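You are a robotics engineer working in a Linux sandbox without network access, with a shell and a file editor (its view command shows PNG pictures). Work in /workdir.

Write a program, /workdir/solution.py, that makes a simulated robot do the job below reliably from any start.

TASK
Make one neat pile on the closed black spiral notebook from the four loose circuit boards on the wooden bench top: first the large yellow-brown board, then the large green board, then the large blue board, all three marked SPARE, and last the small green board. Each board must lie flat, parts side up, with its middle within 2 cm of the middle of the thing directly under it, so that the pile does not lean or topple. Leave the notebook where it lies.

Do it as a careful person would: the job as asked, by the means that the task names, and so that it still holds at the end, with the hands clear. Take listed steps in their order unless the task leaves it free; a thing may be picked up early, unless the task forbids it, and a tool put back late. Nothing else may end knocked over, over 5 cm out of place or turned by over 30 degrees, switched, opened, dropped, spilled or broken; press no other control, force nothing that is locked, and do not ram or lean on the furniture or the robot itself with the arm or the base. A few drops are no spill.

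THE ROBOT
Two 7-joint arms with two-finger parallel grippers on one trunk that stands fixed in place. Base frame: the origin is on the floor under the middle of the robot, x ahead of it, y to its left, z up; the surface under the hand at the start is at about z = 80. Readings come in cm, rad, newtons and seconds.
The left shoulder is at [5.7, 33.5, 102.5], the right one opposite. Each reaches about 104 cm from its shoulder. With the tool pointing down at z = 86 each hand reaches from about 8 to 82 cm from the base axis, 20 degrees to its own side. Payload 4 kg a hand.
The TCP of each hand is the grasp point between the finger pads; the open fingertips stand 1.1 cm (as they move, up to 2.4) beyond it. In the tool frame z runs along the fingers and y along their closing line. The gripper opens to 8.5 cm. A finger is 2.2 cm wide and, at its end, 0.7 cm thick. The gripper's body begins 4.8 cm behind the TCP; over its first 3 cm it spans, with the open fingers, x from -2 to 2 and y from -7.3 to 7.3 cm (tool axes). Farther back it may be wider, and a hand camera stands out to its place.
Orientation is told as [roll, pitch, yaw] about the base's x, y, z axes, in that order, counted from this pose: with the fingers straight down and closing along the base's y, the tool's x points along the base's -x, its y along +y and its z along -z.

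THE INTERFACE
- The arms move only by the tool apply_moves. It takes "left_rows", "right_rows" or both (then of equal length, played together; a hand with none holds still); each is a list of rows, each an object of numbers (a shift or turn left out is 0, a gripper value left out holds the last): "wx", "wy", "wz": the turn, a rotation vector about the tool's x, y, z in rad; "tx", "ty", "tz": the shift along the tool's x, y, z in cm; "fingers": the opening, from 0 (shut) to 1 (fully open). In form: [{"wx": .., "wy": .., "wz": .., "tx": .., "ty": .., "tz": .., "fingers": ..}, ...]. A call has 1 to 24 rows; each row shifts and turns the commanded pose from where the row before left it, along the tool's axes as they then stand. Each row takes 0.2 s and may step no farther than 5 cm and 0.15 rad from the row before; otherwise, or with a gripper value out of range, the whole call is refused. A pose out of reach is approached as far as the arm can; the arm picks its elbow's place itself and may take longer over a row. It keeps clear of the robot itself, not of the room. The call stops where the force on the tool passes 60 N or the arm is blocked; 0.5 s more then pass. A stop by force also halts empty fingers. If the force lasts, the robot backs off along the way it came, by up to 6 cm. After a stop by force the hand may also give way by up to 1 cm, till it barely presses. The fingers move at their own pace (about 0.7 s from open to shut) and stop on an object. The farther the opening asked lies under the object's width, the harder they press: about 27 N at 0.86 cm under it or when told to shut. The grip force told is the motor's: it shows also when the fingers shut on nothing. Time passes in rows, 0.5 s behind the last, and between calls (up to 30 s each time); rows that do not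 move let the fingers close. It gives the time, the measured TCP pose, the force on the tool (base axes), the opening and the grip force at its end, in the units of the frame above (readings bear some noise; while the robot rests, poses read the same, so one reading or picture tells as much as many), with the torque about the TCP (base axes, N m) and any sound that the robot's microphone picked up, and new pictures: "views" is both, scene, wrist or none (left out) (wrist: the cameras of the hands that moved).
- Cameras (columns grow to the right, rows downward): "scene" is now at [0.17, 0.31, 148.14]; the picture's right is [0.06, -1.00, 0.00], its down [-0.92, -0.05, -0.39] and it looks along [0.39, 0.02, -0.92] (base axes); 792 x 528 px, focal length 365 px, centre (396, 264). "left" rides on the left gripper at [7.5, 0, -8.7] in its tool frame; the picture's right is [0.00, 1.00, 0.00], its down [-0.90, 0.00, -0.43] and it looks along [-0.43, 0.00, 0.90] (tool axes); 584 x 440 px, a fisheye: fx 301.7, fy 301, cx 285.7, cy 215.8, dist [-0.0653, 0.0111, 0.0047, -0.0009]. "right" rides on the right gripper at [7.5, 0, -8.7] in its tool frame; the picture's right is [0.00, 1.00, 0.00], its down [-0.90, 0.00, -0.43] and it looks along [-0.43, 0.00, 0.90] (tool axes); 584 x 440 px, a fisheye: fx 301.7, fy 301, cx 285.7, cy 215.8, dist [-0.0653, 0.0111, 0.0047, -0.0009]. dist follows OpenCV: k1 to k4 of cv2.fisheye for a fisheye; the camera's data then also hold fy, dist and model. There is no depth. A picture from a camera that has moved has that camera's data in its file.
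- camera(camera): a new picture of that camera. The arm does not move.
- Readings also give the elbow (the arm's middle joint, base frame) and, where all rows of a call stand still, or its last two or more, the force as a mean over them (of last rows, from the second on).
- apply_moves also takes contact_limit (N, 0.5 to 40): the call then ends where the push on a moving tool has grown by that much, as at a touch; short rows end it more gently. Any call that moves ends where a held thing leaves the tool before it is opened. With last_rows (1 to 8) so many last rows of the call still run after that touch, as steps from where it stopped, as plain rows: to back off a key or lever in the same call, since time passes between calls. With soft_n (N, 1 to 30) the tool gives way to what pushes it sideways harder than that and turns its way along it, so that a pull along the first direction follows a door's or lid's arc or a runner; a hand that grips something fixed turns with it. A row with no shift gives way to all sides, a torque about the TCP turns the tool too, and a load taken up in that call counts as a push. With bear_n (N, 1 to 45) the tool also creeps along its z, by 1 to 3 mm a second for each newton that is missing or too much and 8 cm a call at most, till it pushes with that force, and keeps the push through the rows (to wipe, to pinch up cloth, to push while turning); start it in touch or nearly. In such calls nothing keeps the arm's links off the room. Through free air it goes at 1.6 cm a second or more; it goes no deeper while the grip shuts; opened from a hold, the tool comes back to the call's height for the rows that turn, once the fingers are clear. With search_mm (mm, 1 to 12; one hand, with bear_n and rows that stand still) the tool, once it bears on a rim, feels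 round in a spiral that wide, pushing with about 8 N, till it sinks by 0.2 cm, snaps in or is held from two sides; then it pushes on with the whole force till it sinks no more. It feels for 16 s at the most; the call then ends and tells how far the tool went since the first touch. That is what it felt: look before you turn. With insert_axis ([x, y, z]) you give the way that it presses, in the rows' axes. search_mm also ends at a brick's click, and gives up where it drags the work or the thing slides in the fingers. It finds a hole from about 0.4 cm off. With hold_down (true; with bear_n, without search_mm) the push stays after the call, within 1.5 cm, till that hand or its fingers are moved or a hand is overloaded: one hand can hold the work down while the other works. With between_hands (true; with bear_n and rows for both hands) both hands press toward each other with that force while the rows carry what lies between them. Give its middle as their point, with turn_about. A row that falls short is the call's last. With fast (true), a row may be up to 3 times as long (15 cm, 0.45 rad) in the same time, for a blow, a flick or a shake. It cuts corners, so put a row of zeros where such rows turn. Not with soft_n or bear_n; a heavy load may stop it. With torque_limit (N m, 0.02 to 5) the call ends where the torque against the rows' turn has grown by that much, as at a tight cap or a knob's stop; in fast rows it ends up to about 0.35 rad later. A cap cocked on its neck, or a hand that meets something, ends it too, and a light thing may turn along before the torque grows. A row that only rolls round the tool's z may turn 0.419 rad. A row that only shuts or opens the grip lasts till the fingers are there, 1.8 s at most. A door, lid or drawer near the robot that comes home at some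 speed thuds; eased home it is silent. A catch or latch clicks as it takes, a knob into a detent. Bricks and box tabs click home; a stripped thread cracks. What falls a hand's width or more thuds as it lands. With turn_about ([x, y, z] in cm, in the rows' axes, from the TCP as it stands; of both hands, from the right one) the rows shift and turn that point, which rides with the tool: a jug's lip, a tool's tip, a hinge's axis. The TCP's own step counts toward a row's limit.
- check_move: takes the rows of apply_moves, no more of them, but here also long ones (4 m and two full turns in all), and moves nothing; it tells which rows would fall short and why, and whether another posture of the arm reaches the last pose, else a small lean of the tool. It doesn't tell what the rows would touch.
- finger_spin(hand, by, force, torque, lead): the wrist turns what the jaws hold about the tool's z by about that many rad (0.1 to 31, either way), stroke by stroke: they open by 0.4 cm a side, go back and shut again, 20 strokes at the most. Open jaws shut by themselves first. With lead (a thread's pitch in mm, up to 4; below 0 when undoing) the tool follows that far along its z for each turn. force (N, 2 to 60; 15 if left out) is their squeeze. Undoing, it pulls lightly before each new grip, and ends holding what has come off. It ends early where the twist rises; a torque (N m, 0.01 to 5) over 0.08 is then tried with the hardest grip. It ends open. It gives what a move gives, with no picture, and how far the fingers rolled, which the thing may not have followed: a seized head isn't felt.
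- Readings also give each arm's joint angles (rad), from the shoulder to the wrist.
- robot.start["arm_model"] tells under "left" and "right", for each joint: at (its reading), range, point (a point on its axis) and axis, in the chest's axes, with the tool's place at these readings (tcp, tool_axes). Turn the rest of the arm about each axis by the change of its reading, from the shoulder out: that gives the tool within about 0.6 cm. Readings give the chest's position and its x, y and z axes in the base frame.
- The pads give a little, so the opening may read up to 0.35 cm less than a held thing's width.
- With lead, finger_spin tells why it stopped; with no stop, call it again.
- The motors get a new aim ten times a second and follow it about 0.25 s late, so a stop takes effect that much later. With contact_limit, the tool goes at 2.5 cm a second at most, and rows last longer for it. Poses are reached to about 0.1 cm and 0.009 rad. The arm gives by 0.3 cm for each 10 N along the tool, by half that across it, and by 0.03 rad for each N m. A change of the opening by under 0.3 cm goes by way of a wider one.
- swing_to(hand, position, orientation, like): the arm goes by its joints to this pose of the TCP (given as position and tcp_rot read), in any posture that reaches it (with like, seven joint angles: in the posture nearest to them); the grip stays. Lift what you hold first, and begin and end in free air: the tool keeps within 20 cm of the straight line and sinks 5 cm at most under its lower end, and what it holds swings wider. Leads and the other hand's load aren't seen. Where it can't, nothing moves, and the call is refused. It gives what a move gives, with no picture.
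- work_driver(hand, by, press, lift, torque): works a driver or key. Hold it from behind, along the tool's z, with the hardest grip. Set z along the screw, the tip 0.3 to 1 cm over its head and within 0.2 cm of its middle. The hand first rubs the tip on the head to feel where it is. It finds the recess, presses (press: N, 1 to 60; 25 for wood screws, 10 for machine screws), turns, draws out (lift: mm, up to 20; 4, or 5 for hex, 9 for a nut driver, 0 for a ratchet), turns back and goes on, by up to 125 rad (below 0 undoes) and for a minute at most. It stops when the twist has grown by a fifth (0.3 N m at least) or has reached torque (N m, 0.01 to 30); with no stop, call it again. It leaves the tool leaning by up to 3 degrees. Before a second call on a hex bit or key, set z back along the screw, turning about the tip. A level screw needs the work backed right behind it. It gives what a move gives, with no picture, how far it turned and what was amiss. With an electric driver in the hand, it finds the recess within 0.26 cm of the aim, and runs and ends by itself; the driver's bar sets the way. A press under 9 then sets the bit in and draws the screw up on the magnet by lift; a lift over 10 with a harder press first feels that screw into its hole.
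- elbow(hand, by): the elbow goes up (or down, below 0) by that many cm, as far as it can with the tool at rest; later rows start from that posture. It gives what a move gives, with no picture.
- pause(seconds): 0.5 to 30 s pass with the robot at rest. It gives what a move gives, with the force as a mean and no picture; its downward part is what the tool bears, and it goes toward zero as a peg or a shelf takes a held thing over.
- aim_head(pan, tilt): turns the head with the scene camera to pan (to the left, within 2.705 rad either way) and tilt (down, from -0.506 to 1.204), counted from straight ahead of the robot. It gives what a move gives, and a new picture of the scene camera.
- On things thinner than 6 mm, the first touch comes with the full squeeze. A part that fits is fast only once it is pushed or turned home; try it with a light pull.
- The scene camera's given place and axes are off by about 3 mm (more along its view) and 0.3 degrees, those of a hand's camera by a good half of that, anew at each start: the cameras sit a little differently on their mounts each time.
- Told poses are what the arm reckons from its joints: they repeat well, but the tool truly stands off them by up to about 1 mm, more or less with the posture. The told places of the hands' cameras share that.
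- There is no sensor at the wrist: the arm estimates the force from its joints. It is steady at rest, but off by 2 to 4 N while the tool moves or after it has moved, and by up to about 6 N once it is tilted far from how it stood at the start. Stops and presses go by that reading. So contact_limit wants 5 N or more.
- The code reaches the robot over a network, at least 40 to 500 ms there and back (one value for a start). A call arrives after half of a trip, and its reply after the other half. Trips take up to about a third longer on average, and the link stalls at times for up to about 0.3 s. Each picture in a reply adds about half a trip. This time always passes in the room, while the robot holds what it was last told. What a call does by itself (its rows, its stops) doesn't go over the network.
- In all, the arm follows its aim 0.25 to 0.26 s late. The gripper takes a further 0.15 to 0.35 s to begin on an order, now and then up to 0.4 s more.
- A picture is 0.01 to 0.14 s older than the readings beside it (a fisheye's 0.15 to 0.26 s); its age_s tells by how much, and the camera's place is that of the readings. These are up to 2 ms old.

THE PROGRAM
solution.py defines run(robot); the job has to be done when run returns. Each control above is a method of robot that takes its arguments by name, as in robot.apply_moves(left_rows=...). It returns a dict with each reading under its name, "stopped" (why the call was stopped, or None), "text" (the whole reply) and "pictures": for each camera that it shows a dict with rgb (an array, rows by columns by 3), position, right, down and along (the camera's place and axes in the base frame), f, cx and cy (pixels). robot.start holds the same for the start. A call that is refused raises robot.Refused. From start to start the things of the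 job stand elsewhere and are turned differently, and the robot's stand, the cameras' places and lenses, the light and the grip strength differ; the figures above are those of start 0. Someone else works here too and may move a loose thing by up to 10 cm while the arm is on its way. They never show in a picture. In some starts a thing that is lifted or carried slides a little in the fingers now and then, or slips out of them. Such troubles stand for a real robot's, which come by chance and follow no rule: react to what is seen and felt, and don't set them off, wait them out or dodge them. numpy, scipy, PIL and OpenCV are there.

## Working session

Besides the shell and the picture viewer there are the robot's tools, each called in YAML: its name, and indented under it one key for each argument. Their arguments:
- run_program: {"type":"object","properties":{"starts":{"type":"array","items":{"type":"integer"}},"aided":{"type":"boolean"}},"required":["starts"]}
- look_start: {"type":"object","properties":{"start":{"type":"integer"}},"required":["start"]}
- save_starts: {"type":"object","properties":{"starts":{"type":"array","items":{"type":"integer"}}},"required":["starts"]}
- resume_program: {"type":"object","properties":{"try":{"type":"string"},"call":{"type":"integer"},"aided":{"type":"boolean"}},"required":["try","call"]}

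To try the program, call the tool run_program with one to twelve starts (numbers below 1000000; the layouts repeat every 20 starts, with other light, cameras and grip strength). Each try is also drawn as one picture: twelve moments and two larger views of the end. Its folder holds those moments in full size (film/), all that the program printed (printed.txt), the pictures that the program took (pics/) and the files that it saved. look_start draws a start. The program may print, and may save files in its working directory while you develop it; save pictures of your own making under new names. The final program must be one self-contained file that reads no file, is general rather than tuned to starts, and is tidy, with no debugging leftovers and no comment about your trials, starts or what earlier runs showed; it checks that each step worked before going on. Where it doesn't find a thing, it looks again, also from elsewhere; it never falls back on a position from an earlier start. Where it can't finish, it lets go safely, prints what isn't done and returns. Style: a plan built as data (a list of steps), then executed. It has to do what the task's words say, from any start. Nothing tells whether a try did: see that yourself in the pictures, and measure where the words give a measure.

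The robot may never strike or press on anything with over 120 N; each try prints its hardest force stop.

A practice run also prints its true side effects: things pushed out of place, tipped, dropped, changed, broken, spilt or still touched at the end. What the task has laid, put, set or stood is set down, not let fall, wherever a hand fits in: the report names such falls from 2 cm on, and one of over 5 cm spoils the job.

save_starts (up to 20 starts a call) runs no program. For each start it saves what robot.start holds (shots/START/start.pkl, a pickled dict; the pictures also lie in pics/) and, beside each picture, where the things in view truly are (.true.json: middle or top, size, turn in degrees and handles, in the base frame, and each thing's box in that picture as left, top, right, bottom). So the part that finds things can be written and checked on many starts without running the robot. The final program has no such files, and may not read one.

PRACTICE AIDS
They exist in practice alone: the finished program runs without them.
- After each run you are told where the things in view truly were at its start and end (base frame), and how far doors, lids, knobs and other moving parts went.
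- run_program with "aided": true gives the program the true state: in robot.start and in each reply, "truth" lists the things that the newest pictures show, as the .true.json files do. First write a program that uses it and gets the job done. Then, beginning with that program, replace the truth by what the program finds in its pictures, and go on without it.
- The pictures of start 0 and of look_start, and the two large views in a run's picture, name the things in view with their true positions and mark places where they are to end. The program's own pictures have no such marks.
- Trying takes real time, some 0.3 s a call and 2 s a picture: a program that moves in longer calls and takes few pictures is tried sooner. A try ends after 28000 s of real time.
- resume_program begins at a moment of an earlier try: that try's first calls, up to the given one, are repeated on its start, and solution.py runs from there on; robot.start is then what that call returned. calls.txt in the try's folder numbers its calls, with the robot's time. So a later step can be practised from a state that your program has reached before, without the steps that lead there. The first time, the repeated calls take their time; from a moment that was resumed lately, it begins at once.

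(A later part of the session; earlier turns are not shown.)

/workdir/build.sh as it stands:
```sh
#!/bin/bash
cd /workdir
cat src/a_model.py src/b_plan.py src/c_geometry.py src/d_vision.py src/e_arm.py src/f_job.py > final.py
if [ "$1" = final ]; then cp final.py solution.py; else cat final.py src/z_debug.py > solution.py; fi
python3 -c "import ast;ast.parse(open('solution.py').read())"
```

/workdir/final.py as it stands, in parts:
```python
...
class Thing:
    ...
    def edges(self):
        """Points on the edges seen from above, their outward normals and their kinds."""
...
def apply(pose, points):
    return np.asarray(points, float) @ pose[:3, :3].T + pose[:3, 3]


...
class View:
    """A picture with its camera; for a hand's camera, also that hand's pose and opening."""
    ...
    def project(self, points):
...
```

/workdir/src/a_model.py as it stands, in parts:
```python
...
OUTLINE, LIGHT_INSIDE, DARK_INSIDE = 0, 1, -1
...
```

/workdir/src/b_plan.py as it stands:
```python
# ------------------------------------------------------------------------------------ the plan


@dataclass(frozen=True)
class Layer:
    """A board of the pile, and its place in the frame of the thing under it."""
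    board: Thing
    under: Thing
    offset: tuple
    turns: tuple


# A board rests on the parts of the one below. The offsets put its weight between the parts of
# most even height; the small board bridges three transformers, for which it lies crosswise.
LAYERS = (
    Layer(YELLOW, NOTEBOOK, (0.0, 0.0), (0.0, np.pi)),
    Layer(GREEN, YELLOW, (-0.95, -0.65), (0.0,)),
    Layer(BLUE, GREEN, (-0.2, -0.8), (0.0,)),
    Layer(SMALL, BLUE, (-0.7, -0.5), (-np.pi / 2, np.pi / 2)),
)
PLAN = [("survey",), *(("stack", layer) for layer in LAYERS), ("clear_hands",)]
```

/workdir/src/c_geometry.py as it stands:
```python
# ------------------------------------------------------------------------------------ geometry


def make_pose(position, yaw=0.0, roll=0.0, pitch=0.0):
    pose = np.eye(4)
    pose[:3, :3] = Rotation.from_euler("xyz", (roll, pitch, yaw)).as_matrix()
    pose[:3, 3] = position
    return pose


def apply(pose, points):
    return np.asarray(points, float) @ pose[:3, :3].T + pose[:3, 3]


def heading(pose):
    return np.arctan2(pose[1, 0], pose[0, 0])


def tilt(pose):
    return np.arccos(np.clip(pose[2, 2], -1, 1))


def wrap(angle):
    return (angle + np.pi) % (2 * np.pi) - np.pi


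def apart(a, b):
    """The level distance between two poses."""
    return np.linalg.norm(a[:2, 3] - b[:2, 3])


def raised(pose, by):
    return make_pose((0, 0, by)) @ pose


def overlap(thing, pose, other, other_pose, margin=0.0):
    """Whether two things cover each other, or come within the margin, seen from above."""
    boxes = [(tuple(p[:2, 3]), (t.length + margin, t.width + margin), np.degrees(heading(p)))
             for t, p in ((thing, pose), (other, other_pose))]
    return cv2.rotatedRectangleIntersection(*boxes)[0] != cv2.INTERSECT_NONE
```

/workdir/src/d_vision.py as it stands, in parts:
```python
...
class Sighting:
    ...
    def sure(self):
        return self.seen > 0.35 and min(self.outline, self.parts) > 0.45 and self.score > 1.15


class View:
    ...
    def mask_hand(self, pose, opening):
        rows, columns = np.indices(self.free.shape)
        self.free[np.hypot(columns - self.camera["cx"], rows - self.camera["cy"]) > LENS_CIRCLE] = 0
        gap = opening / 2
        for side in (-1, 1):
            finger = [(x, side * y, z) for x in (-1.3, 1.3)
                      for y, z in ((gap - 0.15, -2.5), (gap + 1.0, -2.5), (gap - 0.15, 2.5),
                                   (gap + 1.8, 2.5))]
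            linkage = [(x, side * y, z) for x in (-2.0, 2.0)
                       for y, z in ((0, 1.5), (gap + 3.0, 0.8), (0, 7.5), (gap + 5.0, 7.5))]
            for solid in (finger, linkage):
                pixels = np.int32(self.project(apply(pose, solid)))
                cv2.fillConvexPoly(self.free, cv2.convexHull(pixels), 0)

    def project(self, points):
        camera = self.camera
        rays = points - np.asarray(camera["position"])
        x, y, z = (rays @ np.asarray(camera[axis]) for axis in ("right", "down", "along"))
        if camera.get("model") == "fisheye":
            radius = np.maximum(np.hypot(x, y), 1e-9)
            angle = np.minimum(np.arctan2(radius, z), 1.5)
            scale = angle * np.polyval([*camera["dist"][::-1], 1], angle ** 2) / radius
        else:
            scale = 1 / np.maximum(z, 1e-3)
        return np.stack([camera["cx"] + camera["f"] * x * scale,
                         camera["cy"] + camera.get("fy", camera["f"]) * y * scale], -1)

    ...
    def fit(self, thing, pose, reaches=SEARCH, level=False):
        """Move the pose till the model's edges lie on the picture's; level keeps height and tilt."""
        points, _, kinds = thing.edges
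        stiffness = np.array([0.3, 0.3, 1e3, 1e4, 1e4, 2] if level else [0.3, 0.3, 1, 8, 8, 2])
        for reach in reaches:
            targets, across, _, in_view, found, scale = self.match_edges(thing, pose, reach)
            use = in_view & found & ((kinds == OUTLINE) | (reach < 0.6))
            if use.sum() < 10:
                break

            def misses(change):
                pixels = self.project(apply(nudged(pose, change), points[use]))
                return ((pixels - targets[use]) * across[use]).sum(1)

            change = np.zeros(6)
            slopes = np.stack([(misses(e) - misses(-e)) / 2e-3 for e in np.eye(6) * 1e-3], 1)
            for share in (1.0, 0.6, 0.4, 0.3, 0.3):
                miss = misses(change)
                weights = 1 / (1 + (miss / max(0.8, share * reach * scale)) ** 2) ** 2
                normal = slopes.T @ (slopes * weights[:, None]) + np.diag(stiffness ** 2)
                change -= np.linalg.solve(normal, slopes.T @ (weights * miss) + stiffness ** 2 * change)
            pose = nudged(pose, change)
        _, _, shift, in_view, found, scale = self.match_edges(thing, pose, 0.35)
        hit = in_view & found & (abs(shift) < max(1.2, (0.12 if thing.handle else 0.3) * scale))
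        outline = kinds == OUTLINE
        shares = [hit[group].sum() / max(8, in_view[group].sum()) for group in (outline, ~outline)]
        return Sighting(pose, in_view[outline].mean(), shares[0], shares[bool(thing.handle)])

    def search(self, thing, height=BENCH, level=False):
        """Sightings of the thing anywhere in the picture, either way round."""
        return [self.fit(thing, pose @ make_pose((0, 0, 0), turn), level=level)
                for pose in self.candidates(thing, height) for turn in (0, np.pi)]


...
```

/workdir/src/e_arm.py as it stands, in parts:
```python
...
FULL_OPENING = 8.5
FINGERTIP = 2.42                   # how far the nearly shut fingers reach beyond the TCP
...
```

run_program:
  starts: [0]
  aided: true

```text
start 0: the program ran to its end; ended at 387 s after 286 calls; force stops 0; side effects: none; picture: runs/007_start0/film.png
truly, at the start (base frame, cm): spare circuit board middle [41.6, -25.8, 80.9], turned 90.0 degrees; notebook middle [47.0, 1.3, 80.6], turned 24.0 degrees; spare circuit board middle [46.0, 23.3, 80.9], turned 90.0 degrees; spare circuit board middle [40.7, 49.0, 80.9], turned 90.0 degrees; scrap circuit board middle [39.2, -44.3, 80.8], turned 90.0 degrees; long screwdriver middle [67.8, -10.4, 83.2], turned 91.0 degrees; wall mount rail middle [66.8, 19.0, 82.8], turned 92.0 degrees; spares drawer middle [46.7, -12.7, 66.3], slid to 0.0 (shut 0.0, open 28.0); aa battery middle [48.5, 63.0, 80.7], turned 100.0 degrees; tool drawer middle [46.6, 49.7, 66.3], slid to -0.0 (shut 0.0, open 28.0)
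truly, at the end (base frame, cm): spare circuit board middle [47.3, 1.4, 82.2], turned 24.0 degrees; notebook middle [47.0, 1.3, 80.6], turned 24.0 degrees; spare circuit board middle [46.4, 2.0, 83.9], turned 24.0 degrees; spare circuit board middle [45.7, 1.7, 85.6], turned 24.0 degrees; scrap circuit board middle [45.4, -40.7, 80.8], turned 90.0 degrees; screw dish middle [63.5, -59.6, 81.0], turned 90.0 degrees; long screwdriver middle [67.8, -10.4, 83.2], turned 91.0 degrees; spares drawer middle [46.7, -12.7, 66.3], slid to 0.0 (shut 0.0, open 28.0); wall mount rail middle [66.8, 19.0, 82.8], turned 92.0 degrees; repair slip middle [79.0, -58.5, 80.1], its own corners [[81.2, -64.6, 80.0], [85.5, -58.4, 80.0], [76.9, -52.4, 80.0], [72.6, -58.5, 80.0]], 100% lying open; aa battery middle [48.5, 63.0, 80.7], turned 100.0 degrees; mains lead plug middle [38.4, 65.1, 84.2], turned 90.0 degrees; clear fuse middle [55.0, 65.5, 80.3], turned 115.0 degrees; tool drawer middle [46.6, 49.7, 66.3], slid to -0.0 (shut 0.0, open 28.0); aa battery middle [66.0, 66.5, 80.7], turned 165.0 degrees
truly, parts that move: spares drawer slides from 0 (shut) to 280 (open) mm: 0 at the start, 0 to 0 on the way, 0 at the end; tool drawer slides from 0 (shut) to 280 (open) mm: -0 at the start, -0 to -0 on the way, -0 at the end; test socket switch turns from -12 (shut) to 12 (open) degrees: -12 at the start, -12 to -12 on the way, -12 at the end
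0 @ 45.5 -40.8 80.20    0 t1.5 err  0.08 -0.06  0.18 yaw  0.3 tilt 1.5/0
Setback: the small green board is not between the fingers
  v76 c236 t318 spot/inspect   blue   seen 1.00 o 0.92 p 0.89 @ 45.9   1.6 85.06  -66 t1.4 err  0.20 -0.07  0.34 yaw -0.3 tilt 1.4/1
  v77 c238 t322 spot/inspect   small  seen 1.00 o 0.86 p 0.73 @ 45.6 -40.8 80.20    0 t1.7 err  0.17 -0.09  0.18 yaw  0.1 tilt 1.7/0
  v78 c241 t325 spot/pick      small  seen 0.55 o 1.00 p 0.73 @ 45.6 -40.8 80.20    0 t1.7 err  0.14 -0.07  0.18 yaw  0.1 tilt 1.7/0
  v79 c246 t332 pick/stack     small  seen 0.44 o 0.97 p 0.00 @ 45.5 -40.8 80.18    0 t1.5 err  0.11 -0.07  0.16 yaw  0.3 tilt 1.5/0
Setback: the small green board is not between the fingers
  v80 c249 t336 spot/inspect   blue   seen 1.00 o 0.93 p 0.89 @ 45.9   1.6 85.05  -66 t1.6 err  0.21 -0.09  0.33 yaw -0.3 tilt 1.6/1
  v81 c251 t340 spot/inspect   small  seen 1.00 o 0.86 p 0.77 @ 45.6 -40.8 80.23    0 t1.3 err  0.19 -0.10  0.21 yaw  0.1 tilt 1.3/0
  v82 c254 t343 spot/pick      small  seen 0.56 o 1.00 p 0.73 @ 45.6 -40.8 80.22    0 t1.9 err  0.16 -0.05  0.19 yaw  0.3 tilt 1.9/0
  v83 c259 t349 pick/stack     small  seen 0.42 o 1.00 p 0.00 @ 45.5 -40.8 80.23    0 t0.6 err  0.14 -0.10  0.21 yaw  0.1 tilt 0.6/0
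Setback: the small green board is not between the fingers
  v84 c262 t354 spot/inspect   blue   seen 1.00 o 0.91 p 0.89 @ 45.9   1.6 85.02  -66 t1.4 err  0.19 -0.09  0.30 yaw -0.3 tilt 1.4/1
  v85 c264 t358 spot/inspect   small  seen 1.00 o 0.86 p 0.68 @ 45.6 -40.8 80.20   -0 t1.4 err  0.21 -0.08  0.18 yaw -0.0 tilt 1.4/0
  v86 c267 t360 spot/pick      small  seen 0.53 o 1.00 p 0.67 @ 45.6 -40.8 80.24    0 t1.4 err  0.14 -0.06  0.22 yaw  0.2 tilt 1.4/0
  v87 c272 t368 pick/stack     small  seen 0.42 o 0.97 p 0.00 @ 45.5 -40.8 80.19    0 t1.4 err  0.10 -0.09  0.17 yaw  0.2 tilt 1.4/0
Setback: the small green board is not between the fingers
  v88 c275 t372 spot/inspect   blue   seen 1.00 o 0.92 p 0.88 @ 45.9   1.7 85.05  -66 t1.6 err  0.20 -0.07  0.33 yaw -0.3 tilt 1.6/1
  v89 c277 t376 spot/inspect   small  seen 1.00 o 0.85 p 0.73 @ 45.6 -40.8 80.21   -0 t2.5 err  0.20 -0.12  0.19 yaw -0.0 tilt 2.5/0
  v90 c280 t379 spot/pick      small  seen 0.53 o 0.93 p 0.71 @ 45.6 -40.8 80.22    0 t1.0 err  0.16 -0.08  0.20 yaw  0.1 tilt 1.0/0
  v91 c285 t386 pick/stack     small  seen 0.43 o 1.00 p 0.00 @ 45.5 -40.8 80.18    0 t1.7 err  0.10 -0.12  0.16 yaw  0.4 tilt 1.7/0
Setback: the small green board is not between the fingers
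Not done
```

```bash
cd /workdir; head -34 runs/007_start0/printed.txt | cut -c1-150
cat > show.py <<'E'
import pickle,sys,importlib.util,numpy as np,cv2
from PIL import Image
sys.path.insert(0,'/workdir')
import final as F
TH={t.name:t for t in (F.NOTEBOOK,F.YELLOW,F.GREEN,F.BLUE,F.SMALL)}
def load(e):
    p=dict(e['pic']);p['rgb']=cv2.imdecode(p['rgb'],1);return F.View(p,e['hand'],e['opening']),p['rgb']
def draw(v,rgb,thing,pose):
    im=cv2.resize(rgb,None,fx=1.3,fy=1.3); fr=cv2.resize(v.free,im.shape[1::-1])
    cs,_=cv2.findContours((fr>.5).astype(np.uint8),cv2.RETR_LIST,cv2.CHAIN_APPROX_NONE); cv2.drawContours(im,cs,-1,(0,255,255),1)
    if thing is not None:
        for q in v.project(F.apply(pose,thing.edges[0])): cv2.circle(im,(int(q[0]*1.3+.65),int(q[1]*1.3+.65)),1,(255,0,0),-1)
    return cv2.resize(im,(700,527),interpolation=cv2.INTER_AREA)
def sheet(ims,out='pics/b.png'):
    n=2 if len(ims)<=4 else 3
    while len(ims)%n: ims.append(ims[0]*0)
    im=np.vstack([np.hstack(ims[i:i+n]) for i in range(0,len(ims),n)])
    if n==3: im=cv2.resize(im,None,fx=.75,fy=.75,interpolation=cv2.INTER_AREA)
    Image.fromarray(im).save(out)
if __name__=='__main__':
    L=pickle.load(open(f'runs/{sys.argv[1]}/log.pkl','rb')); ims=[]
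    for i in sys.argv[2:]:
        e=L[int(i)]; v,rgb=load(e); f=e['fits'][0] if e['fits'] else None
        ims.append(draw(v,rgb,TH[f[0]] if f else None,f[4] if f else None))
    sheet(ims)
E
python3 show.py 007_start0 5 6 7 21 78 79
```

```text
  v3 c7 t9 spot/inspect   noteb  seen 1.00 o 1.00 p 1.00 @ 47.3   1.4 80.00  -66 t0.0 err  0.32  0.08  0.03 yaw -0.4 tilt 0.0/0
  v4 c9 t12 spot/inspect   yello  seen 1.00 o 0.99 p 0.99 @ 41.6 -25.8 80.26   -0 t0.4 err -0.00 -0.05  0.26 yaw -0.1 tilt 0.4/0
  v5 c11 t14 spot/pick      yello  seen 0.50 o 1.00 p 0.92 @ 41.6 -25.9 80.24   -0 t1.2 err  0.03 -0.11  0.24 yaw -0.0 tilt 1.2/0
  v6 c16 t20 pick/stack     yello  seen 0.43 o 1.00 p 0.83 @ 41.6 -25.9 80.34   -0 t0.2 err  0.03 -0.06  0.34 yaw -0.0 tilt 0.2/0
  v7 c19 t23 in_hand/pick   yello  seen 0.45 o 0.97 p 0.89 @ 41.7 -25.9 82.82    0 t0.4 err -0.04 -0.15  0.32 yaw  0.1 tilt 0.4/0
  v7 c19 t23 in_hand/pick   yello  seen 0.45 o 0.97 p 0.89 @ 41.7 -25.9 82.82    0 t0.4 err -0.04 -0.15  0.32 yaw  0.1 tilt 0.4/0
  v8 c21 t25 in_hand/carry  yello  seen 0.45 o 0.97 p 0.88 @ 47.3 -18.8 82.74    0 t1.1 err  0.05 -0.06  0.24 yaw  0.2 tilt 1.1/0
  v8 c21 t25 in_hand/carry  yello  seen 0.45 o 0.97 p 0.88 @ 47.3 -18.7 82.74    0 t1.1 err  0.05 -0.06  0.24 yaw  0.2 tilt 1.1/0
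  v9 c23 t30 in_hand/set_down yello  seen 0.44 o 1.00 p 0.88 @ 47.4   1.4 82.83  -67 t0.7 err  0.00 -0.05  0.33 yaw -0.5 tilt 0.7/1
  v9 c23 t30 in_hand/set_down yello  seen 0.44 o 1.00 p 0.88 @ 47.4   1.4 82.83  -67 t0.7 err  0.00 -0.05  0.33 yaw -0.5 tilt 0.7/1
  v10 c26 t33 in_hand/set_down yello  seen 0.44 o 0.97 p 0.85 @ 47.4   1.4 81.62  -66 t0.2 err  0.10 -0.01  0.32 yaw -0.4 tilt 0.2/0
  v10 c26 t33 in_hand/set_down yello  seen 0.44 o 0.97 p 0.85 @ 47.4   1.4 81.62  -66 t0.2 err  0.10 -0.01  0.32 yaw -0.4 tilt 0.2/0
  v11 c31 t39 spot/inspect   yello  seen 1.00 o 1.00 p 1.00 @ 47.4   1.3 81.57  -67 t0.3 err  0.08 -0.05  0.27 yaw -0.5 tilt 0.3/0
  v12 c34 t45 spot/inspect   yello  seen 1.00 o 0.98 p 0.97 @ 47.4   1.5 81.51  -66 t0.2 err  0.09  0.11  0.21 yaw -0.4 tilt 0.2/0
  v13 c36 t48 spot/inspect   green  seen 1.00 o 0.97 p 0.79 @ 45.9  23.4 80.00   -0 t0.3 err -0.08  0.06 -0.04 yaw -0.3 tilt 0.3/0
  v14 c38 t50 spot/pick      green  seen 0.55 o 0.96 p 0.86 @ 45.9  23.4 80.10   -0 t0.3 err -0.12  0.10  0.06 yaw -0.2 tilt 0.3/0
  v15 c43 t56 pick/stack     green  seen 0.49 o 0.95 p 1.00 @ 45.9  23.4 80.11   -0 t0.3 err -0.09  0.09  0.07 yaw -0.2 tilt 0.3/0
  v16 c46 t60 in_hand/pick   green  seen 0.50 o 0.98 p 1.00 @ 45.9  23.5 82.75    0 t0.3 err -0.13  0.03  0.01 yaw  0.1 tilt 0.3/0
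  v16 c46 t60 in_hand/pick   green  seen 0.50 o 0.98 p 1.00 @ 45.9  23.5 82.75    0 t0.3 err -0.13  0.03  0.01 yaw  0.1 tilt 0.3/0
  v17 c48 t61 in_hand/carry  green  seen 0.50 o 0.98 p 1.00 @ 46.4  18.6 82.80    0 t0.2 err -0.08  0.11  0.06 yaw  0.1 tilt 0.2/1
  v17 c48 t61 in_hand/carry  green  seen 0.50 o 0.98 p 1.00 @ 46.4  18.6 82.80    0 t0.2 err -0.08  0.11  0.06 yaw  0.1 tilt 0.2/1
  v18 c50 t65 in_hand/set_down green  seen 0.50 o 0.95 p 1.00 @ 46.5   2.2 84.47  -66 t1.1 err -0.03  0.11  0.03 yaw -0.2 tilt 1.1/0
  v18 c50 t65 in_hand/set_down green  seen 0.50 o 0.95 p 1.00 @ 46.5   2.2 84.47  -66 t1.1 err -0.03  0.11  0.03 yaw -0.2 tilt 1.1/0
  v19 c53 t70 in_hand/set_down green  seen 0.50 o 0.95 p 1.00 @ 46.4   2.1 83.25  -67 t1.6 err -0.01  0.08  0.21 yaw -0.5 tilt 1.6/1
  v19 c53 t70 in_hand/set_down green  seen 0.50 o 0.95 p 1.00 @ 46.4   2.1 83.25  -67 t1.6 err -0.01  0.08  0.21 yaw -0.5 tilt 1.6/1
  v20 c58 t75 spot/inspect   green  seen 1.00 o 0.93 p 0.77 @ 46.4   2.0 83.01  -66 t2.5 err  0.02  0.01 -0.03 yaw -0.5 tilt 2.5/2
  v21 c60 t76 spot/inspect   green  seen 1.00 o 0.93 p 0.76 @ 46.4   2.0 83.13  -66 t2.2 err  0.02 -0.01  0.09 yaw -0.5 tilt 2.2/2
  v22 c62 t79 spot/inspect   blue   seen 1.00 o 0.90 p 0.82 @ 40.7  49.1 80.05   -0 t0.3 err -0.03  0.13  0.02 yaw -0.2 tilt 0.3/0
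  v23 c64 t81 spot/pick      blue   seen 0.55 o 0.96 p 0.84 @ 40.6  49.2 80.08   -0 t0.4 err -0.06  0.16  0.06 yaw -0.1 tilt 0.4/0
  v24 c69 t87 pick/stack     blue   seen 0.49 o 0.98 p 0.89 @ 40.6  49.2 80.11   -0 t0.6 err -0.08  0.16  0.08 yaw -0.1 tilt 0.6/0
  v25 c72 t90 in_hand/pick   blue   seen 0.49 o 0.95 p 0.89 @ 40.6  49.4 82.98   -0 t0.5 err -0.10  0.17  0.16 yaw -0.0 tilt 0.5/0
  v25 c72 t90 in_hand/pick   blue   seen 0.49 o 0.95 p 0.89 @ 40.6  49.4 82.98   -0 t0.5 err -0.10  0.17  0.15 yaw -0.0 tilt 0.5/0
  v26 c74 t94 in_hand/carry  blue   seen 0.49 o 0.95 p 0.93 @ 45.6  19.4 82.85   -0 t0.2 err -0.12  0.08  0.13 yaw -0.0 tilt 0.2/0
  v26 c74 t94 in_hand/carry  blue   seen 0.49 o 0.95 p 0.93 @ 45.6  19.4 82.85   -0 t0.2 err -0.12  0.08  0.13 yaw -0.0 tilt 0.2/0
```

View /workdir/pics/b.png

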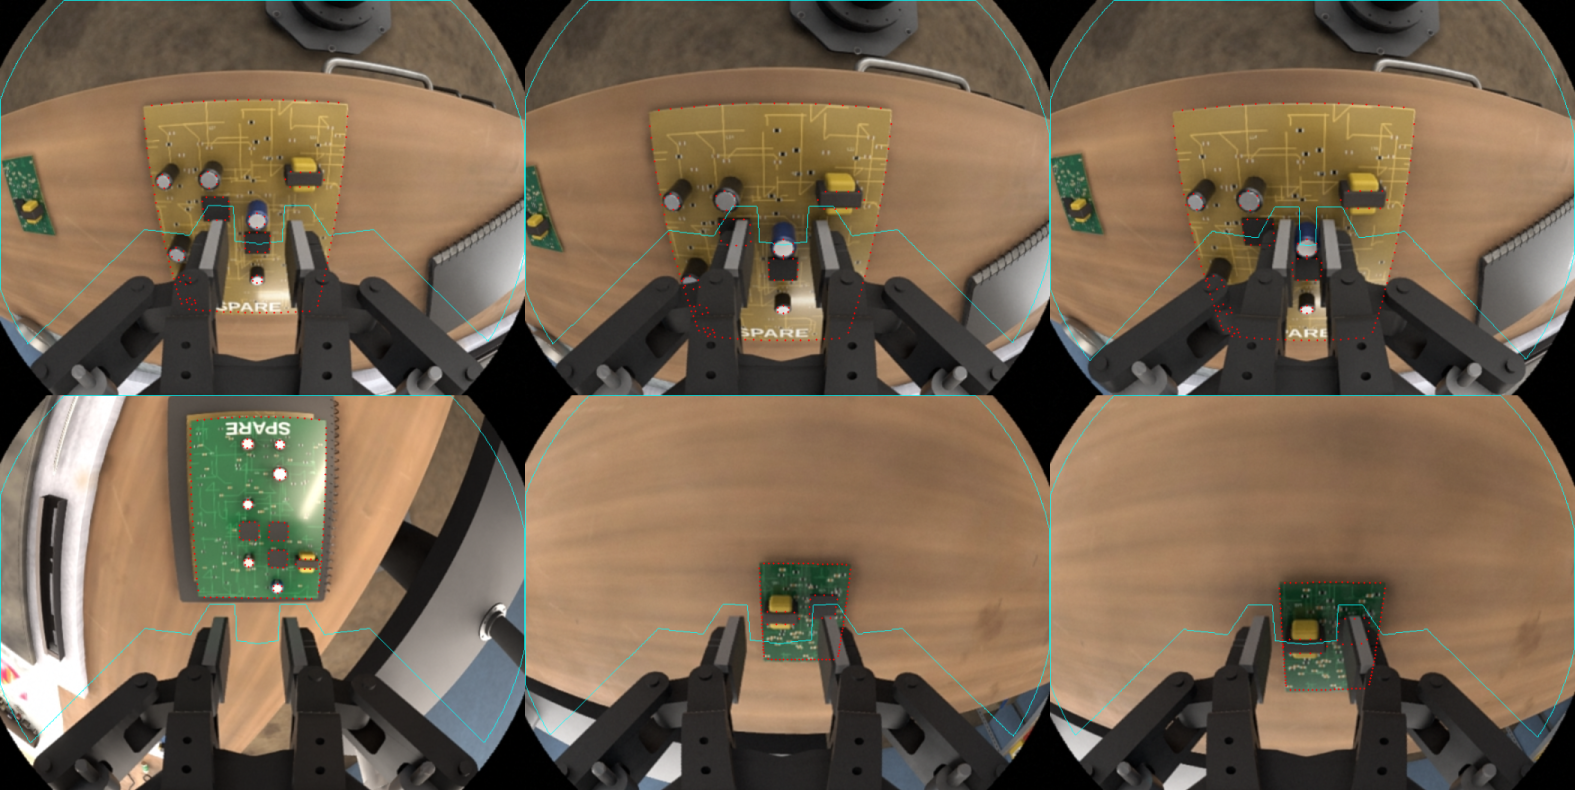

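```bash
cd /workdir; python3 - <<'E'
s=open('src/d_vision.py').read()
a=s.index("        gap = opening / 2\n"); b=s.index("    def project(")
s=s[:a]+'''        gap = opening / 2
        tip = -FINGERTIP + 1.3 * (opening / FULL_OPENING) ** 3
        finger = ((gap - 0.1, tip), (gap + 1.0, tip), (gap + 1.7, tip + 2), (gap + 1.7, 7), (gap - 0.1, 7))
        linkage = ((gap, tip + 3.8), (gap + 3.8, tip + 3.8), (8.0, 6.0), (gap, 7))
        palm = ((0, 4.8), (7.3, 4.8), (7.3, 7.5), (0, 7.5))
        for profile, half_width in ((finger, 1.15), (linkage, 1.3), (palm, 2.0)):
            for side in (-1, 1):
                solid = [(x, side * y, z) for x in (-half_width, half_width) for y, z in profile]
                pixels = np.int32(self.project(apply(pose, solid)))
                cv2.fillConvexPoly(self.free, cv2.convexHull(pixels), 0)

'''+s[b:]
a=s.index("        outline = kinds == OUTLINE\n        shares"); b=s.index("    def search(")
s=s[:a]+'''        outline, parts = in_view & (kinds == OUTLINE), in_view & (kinds != OUTLINE)
        on_outline = hit[outline].sum() / max(1, outline.sum())
        on_parts = hit[parts].mean() if parts.sum() >= 12 else 0.8 * on_outline
        return Sighting(pose, outline.sum() / (kinds == OUTLINE).sum(), on_outline, on_parts)

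'''+s[b:]
s=s.replace("return self.seen > 0.35 and min","return self.seen > 0.25 and min")
open('src/d_vision.py','w').write(s)
E
./build.sh; python3 show.py 007_start0 0 1 7 16 25 79
```

```text
(no output)
```

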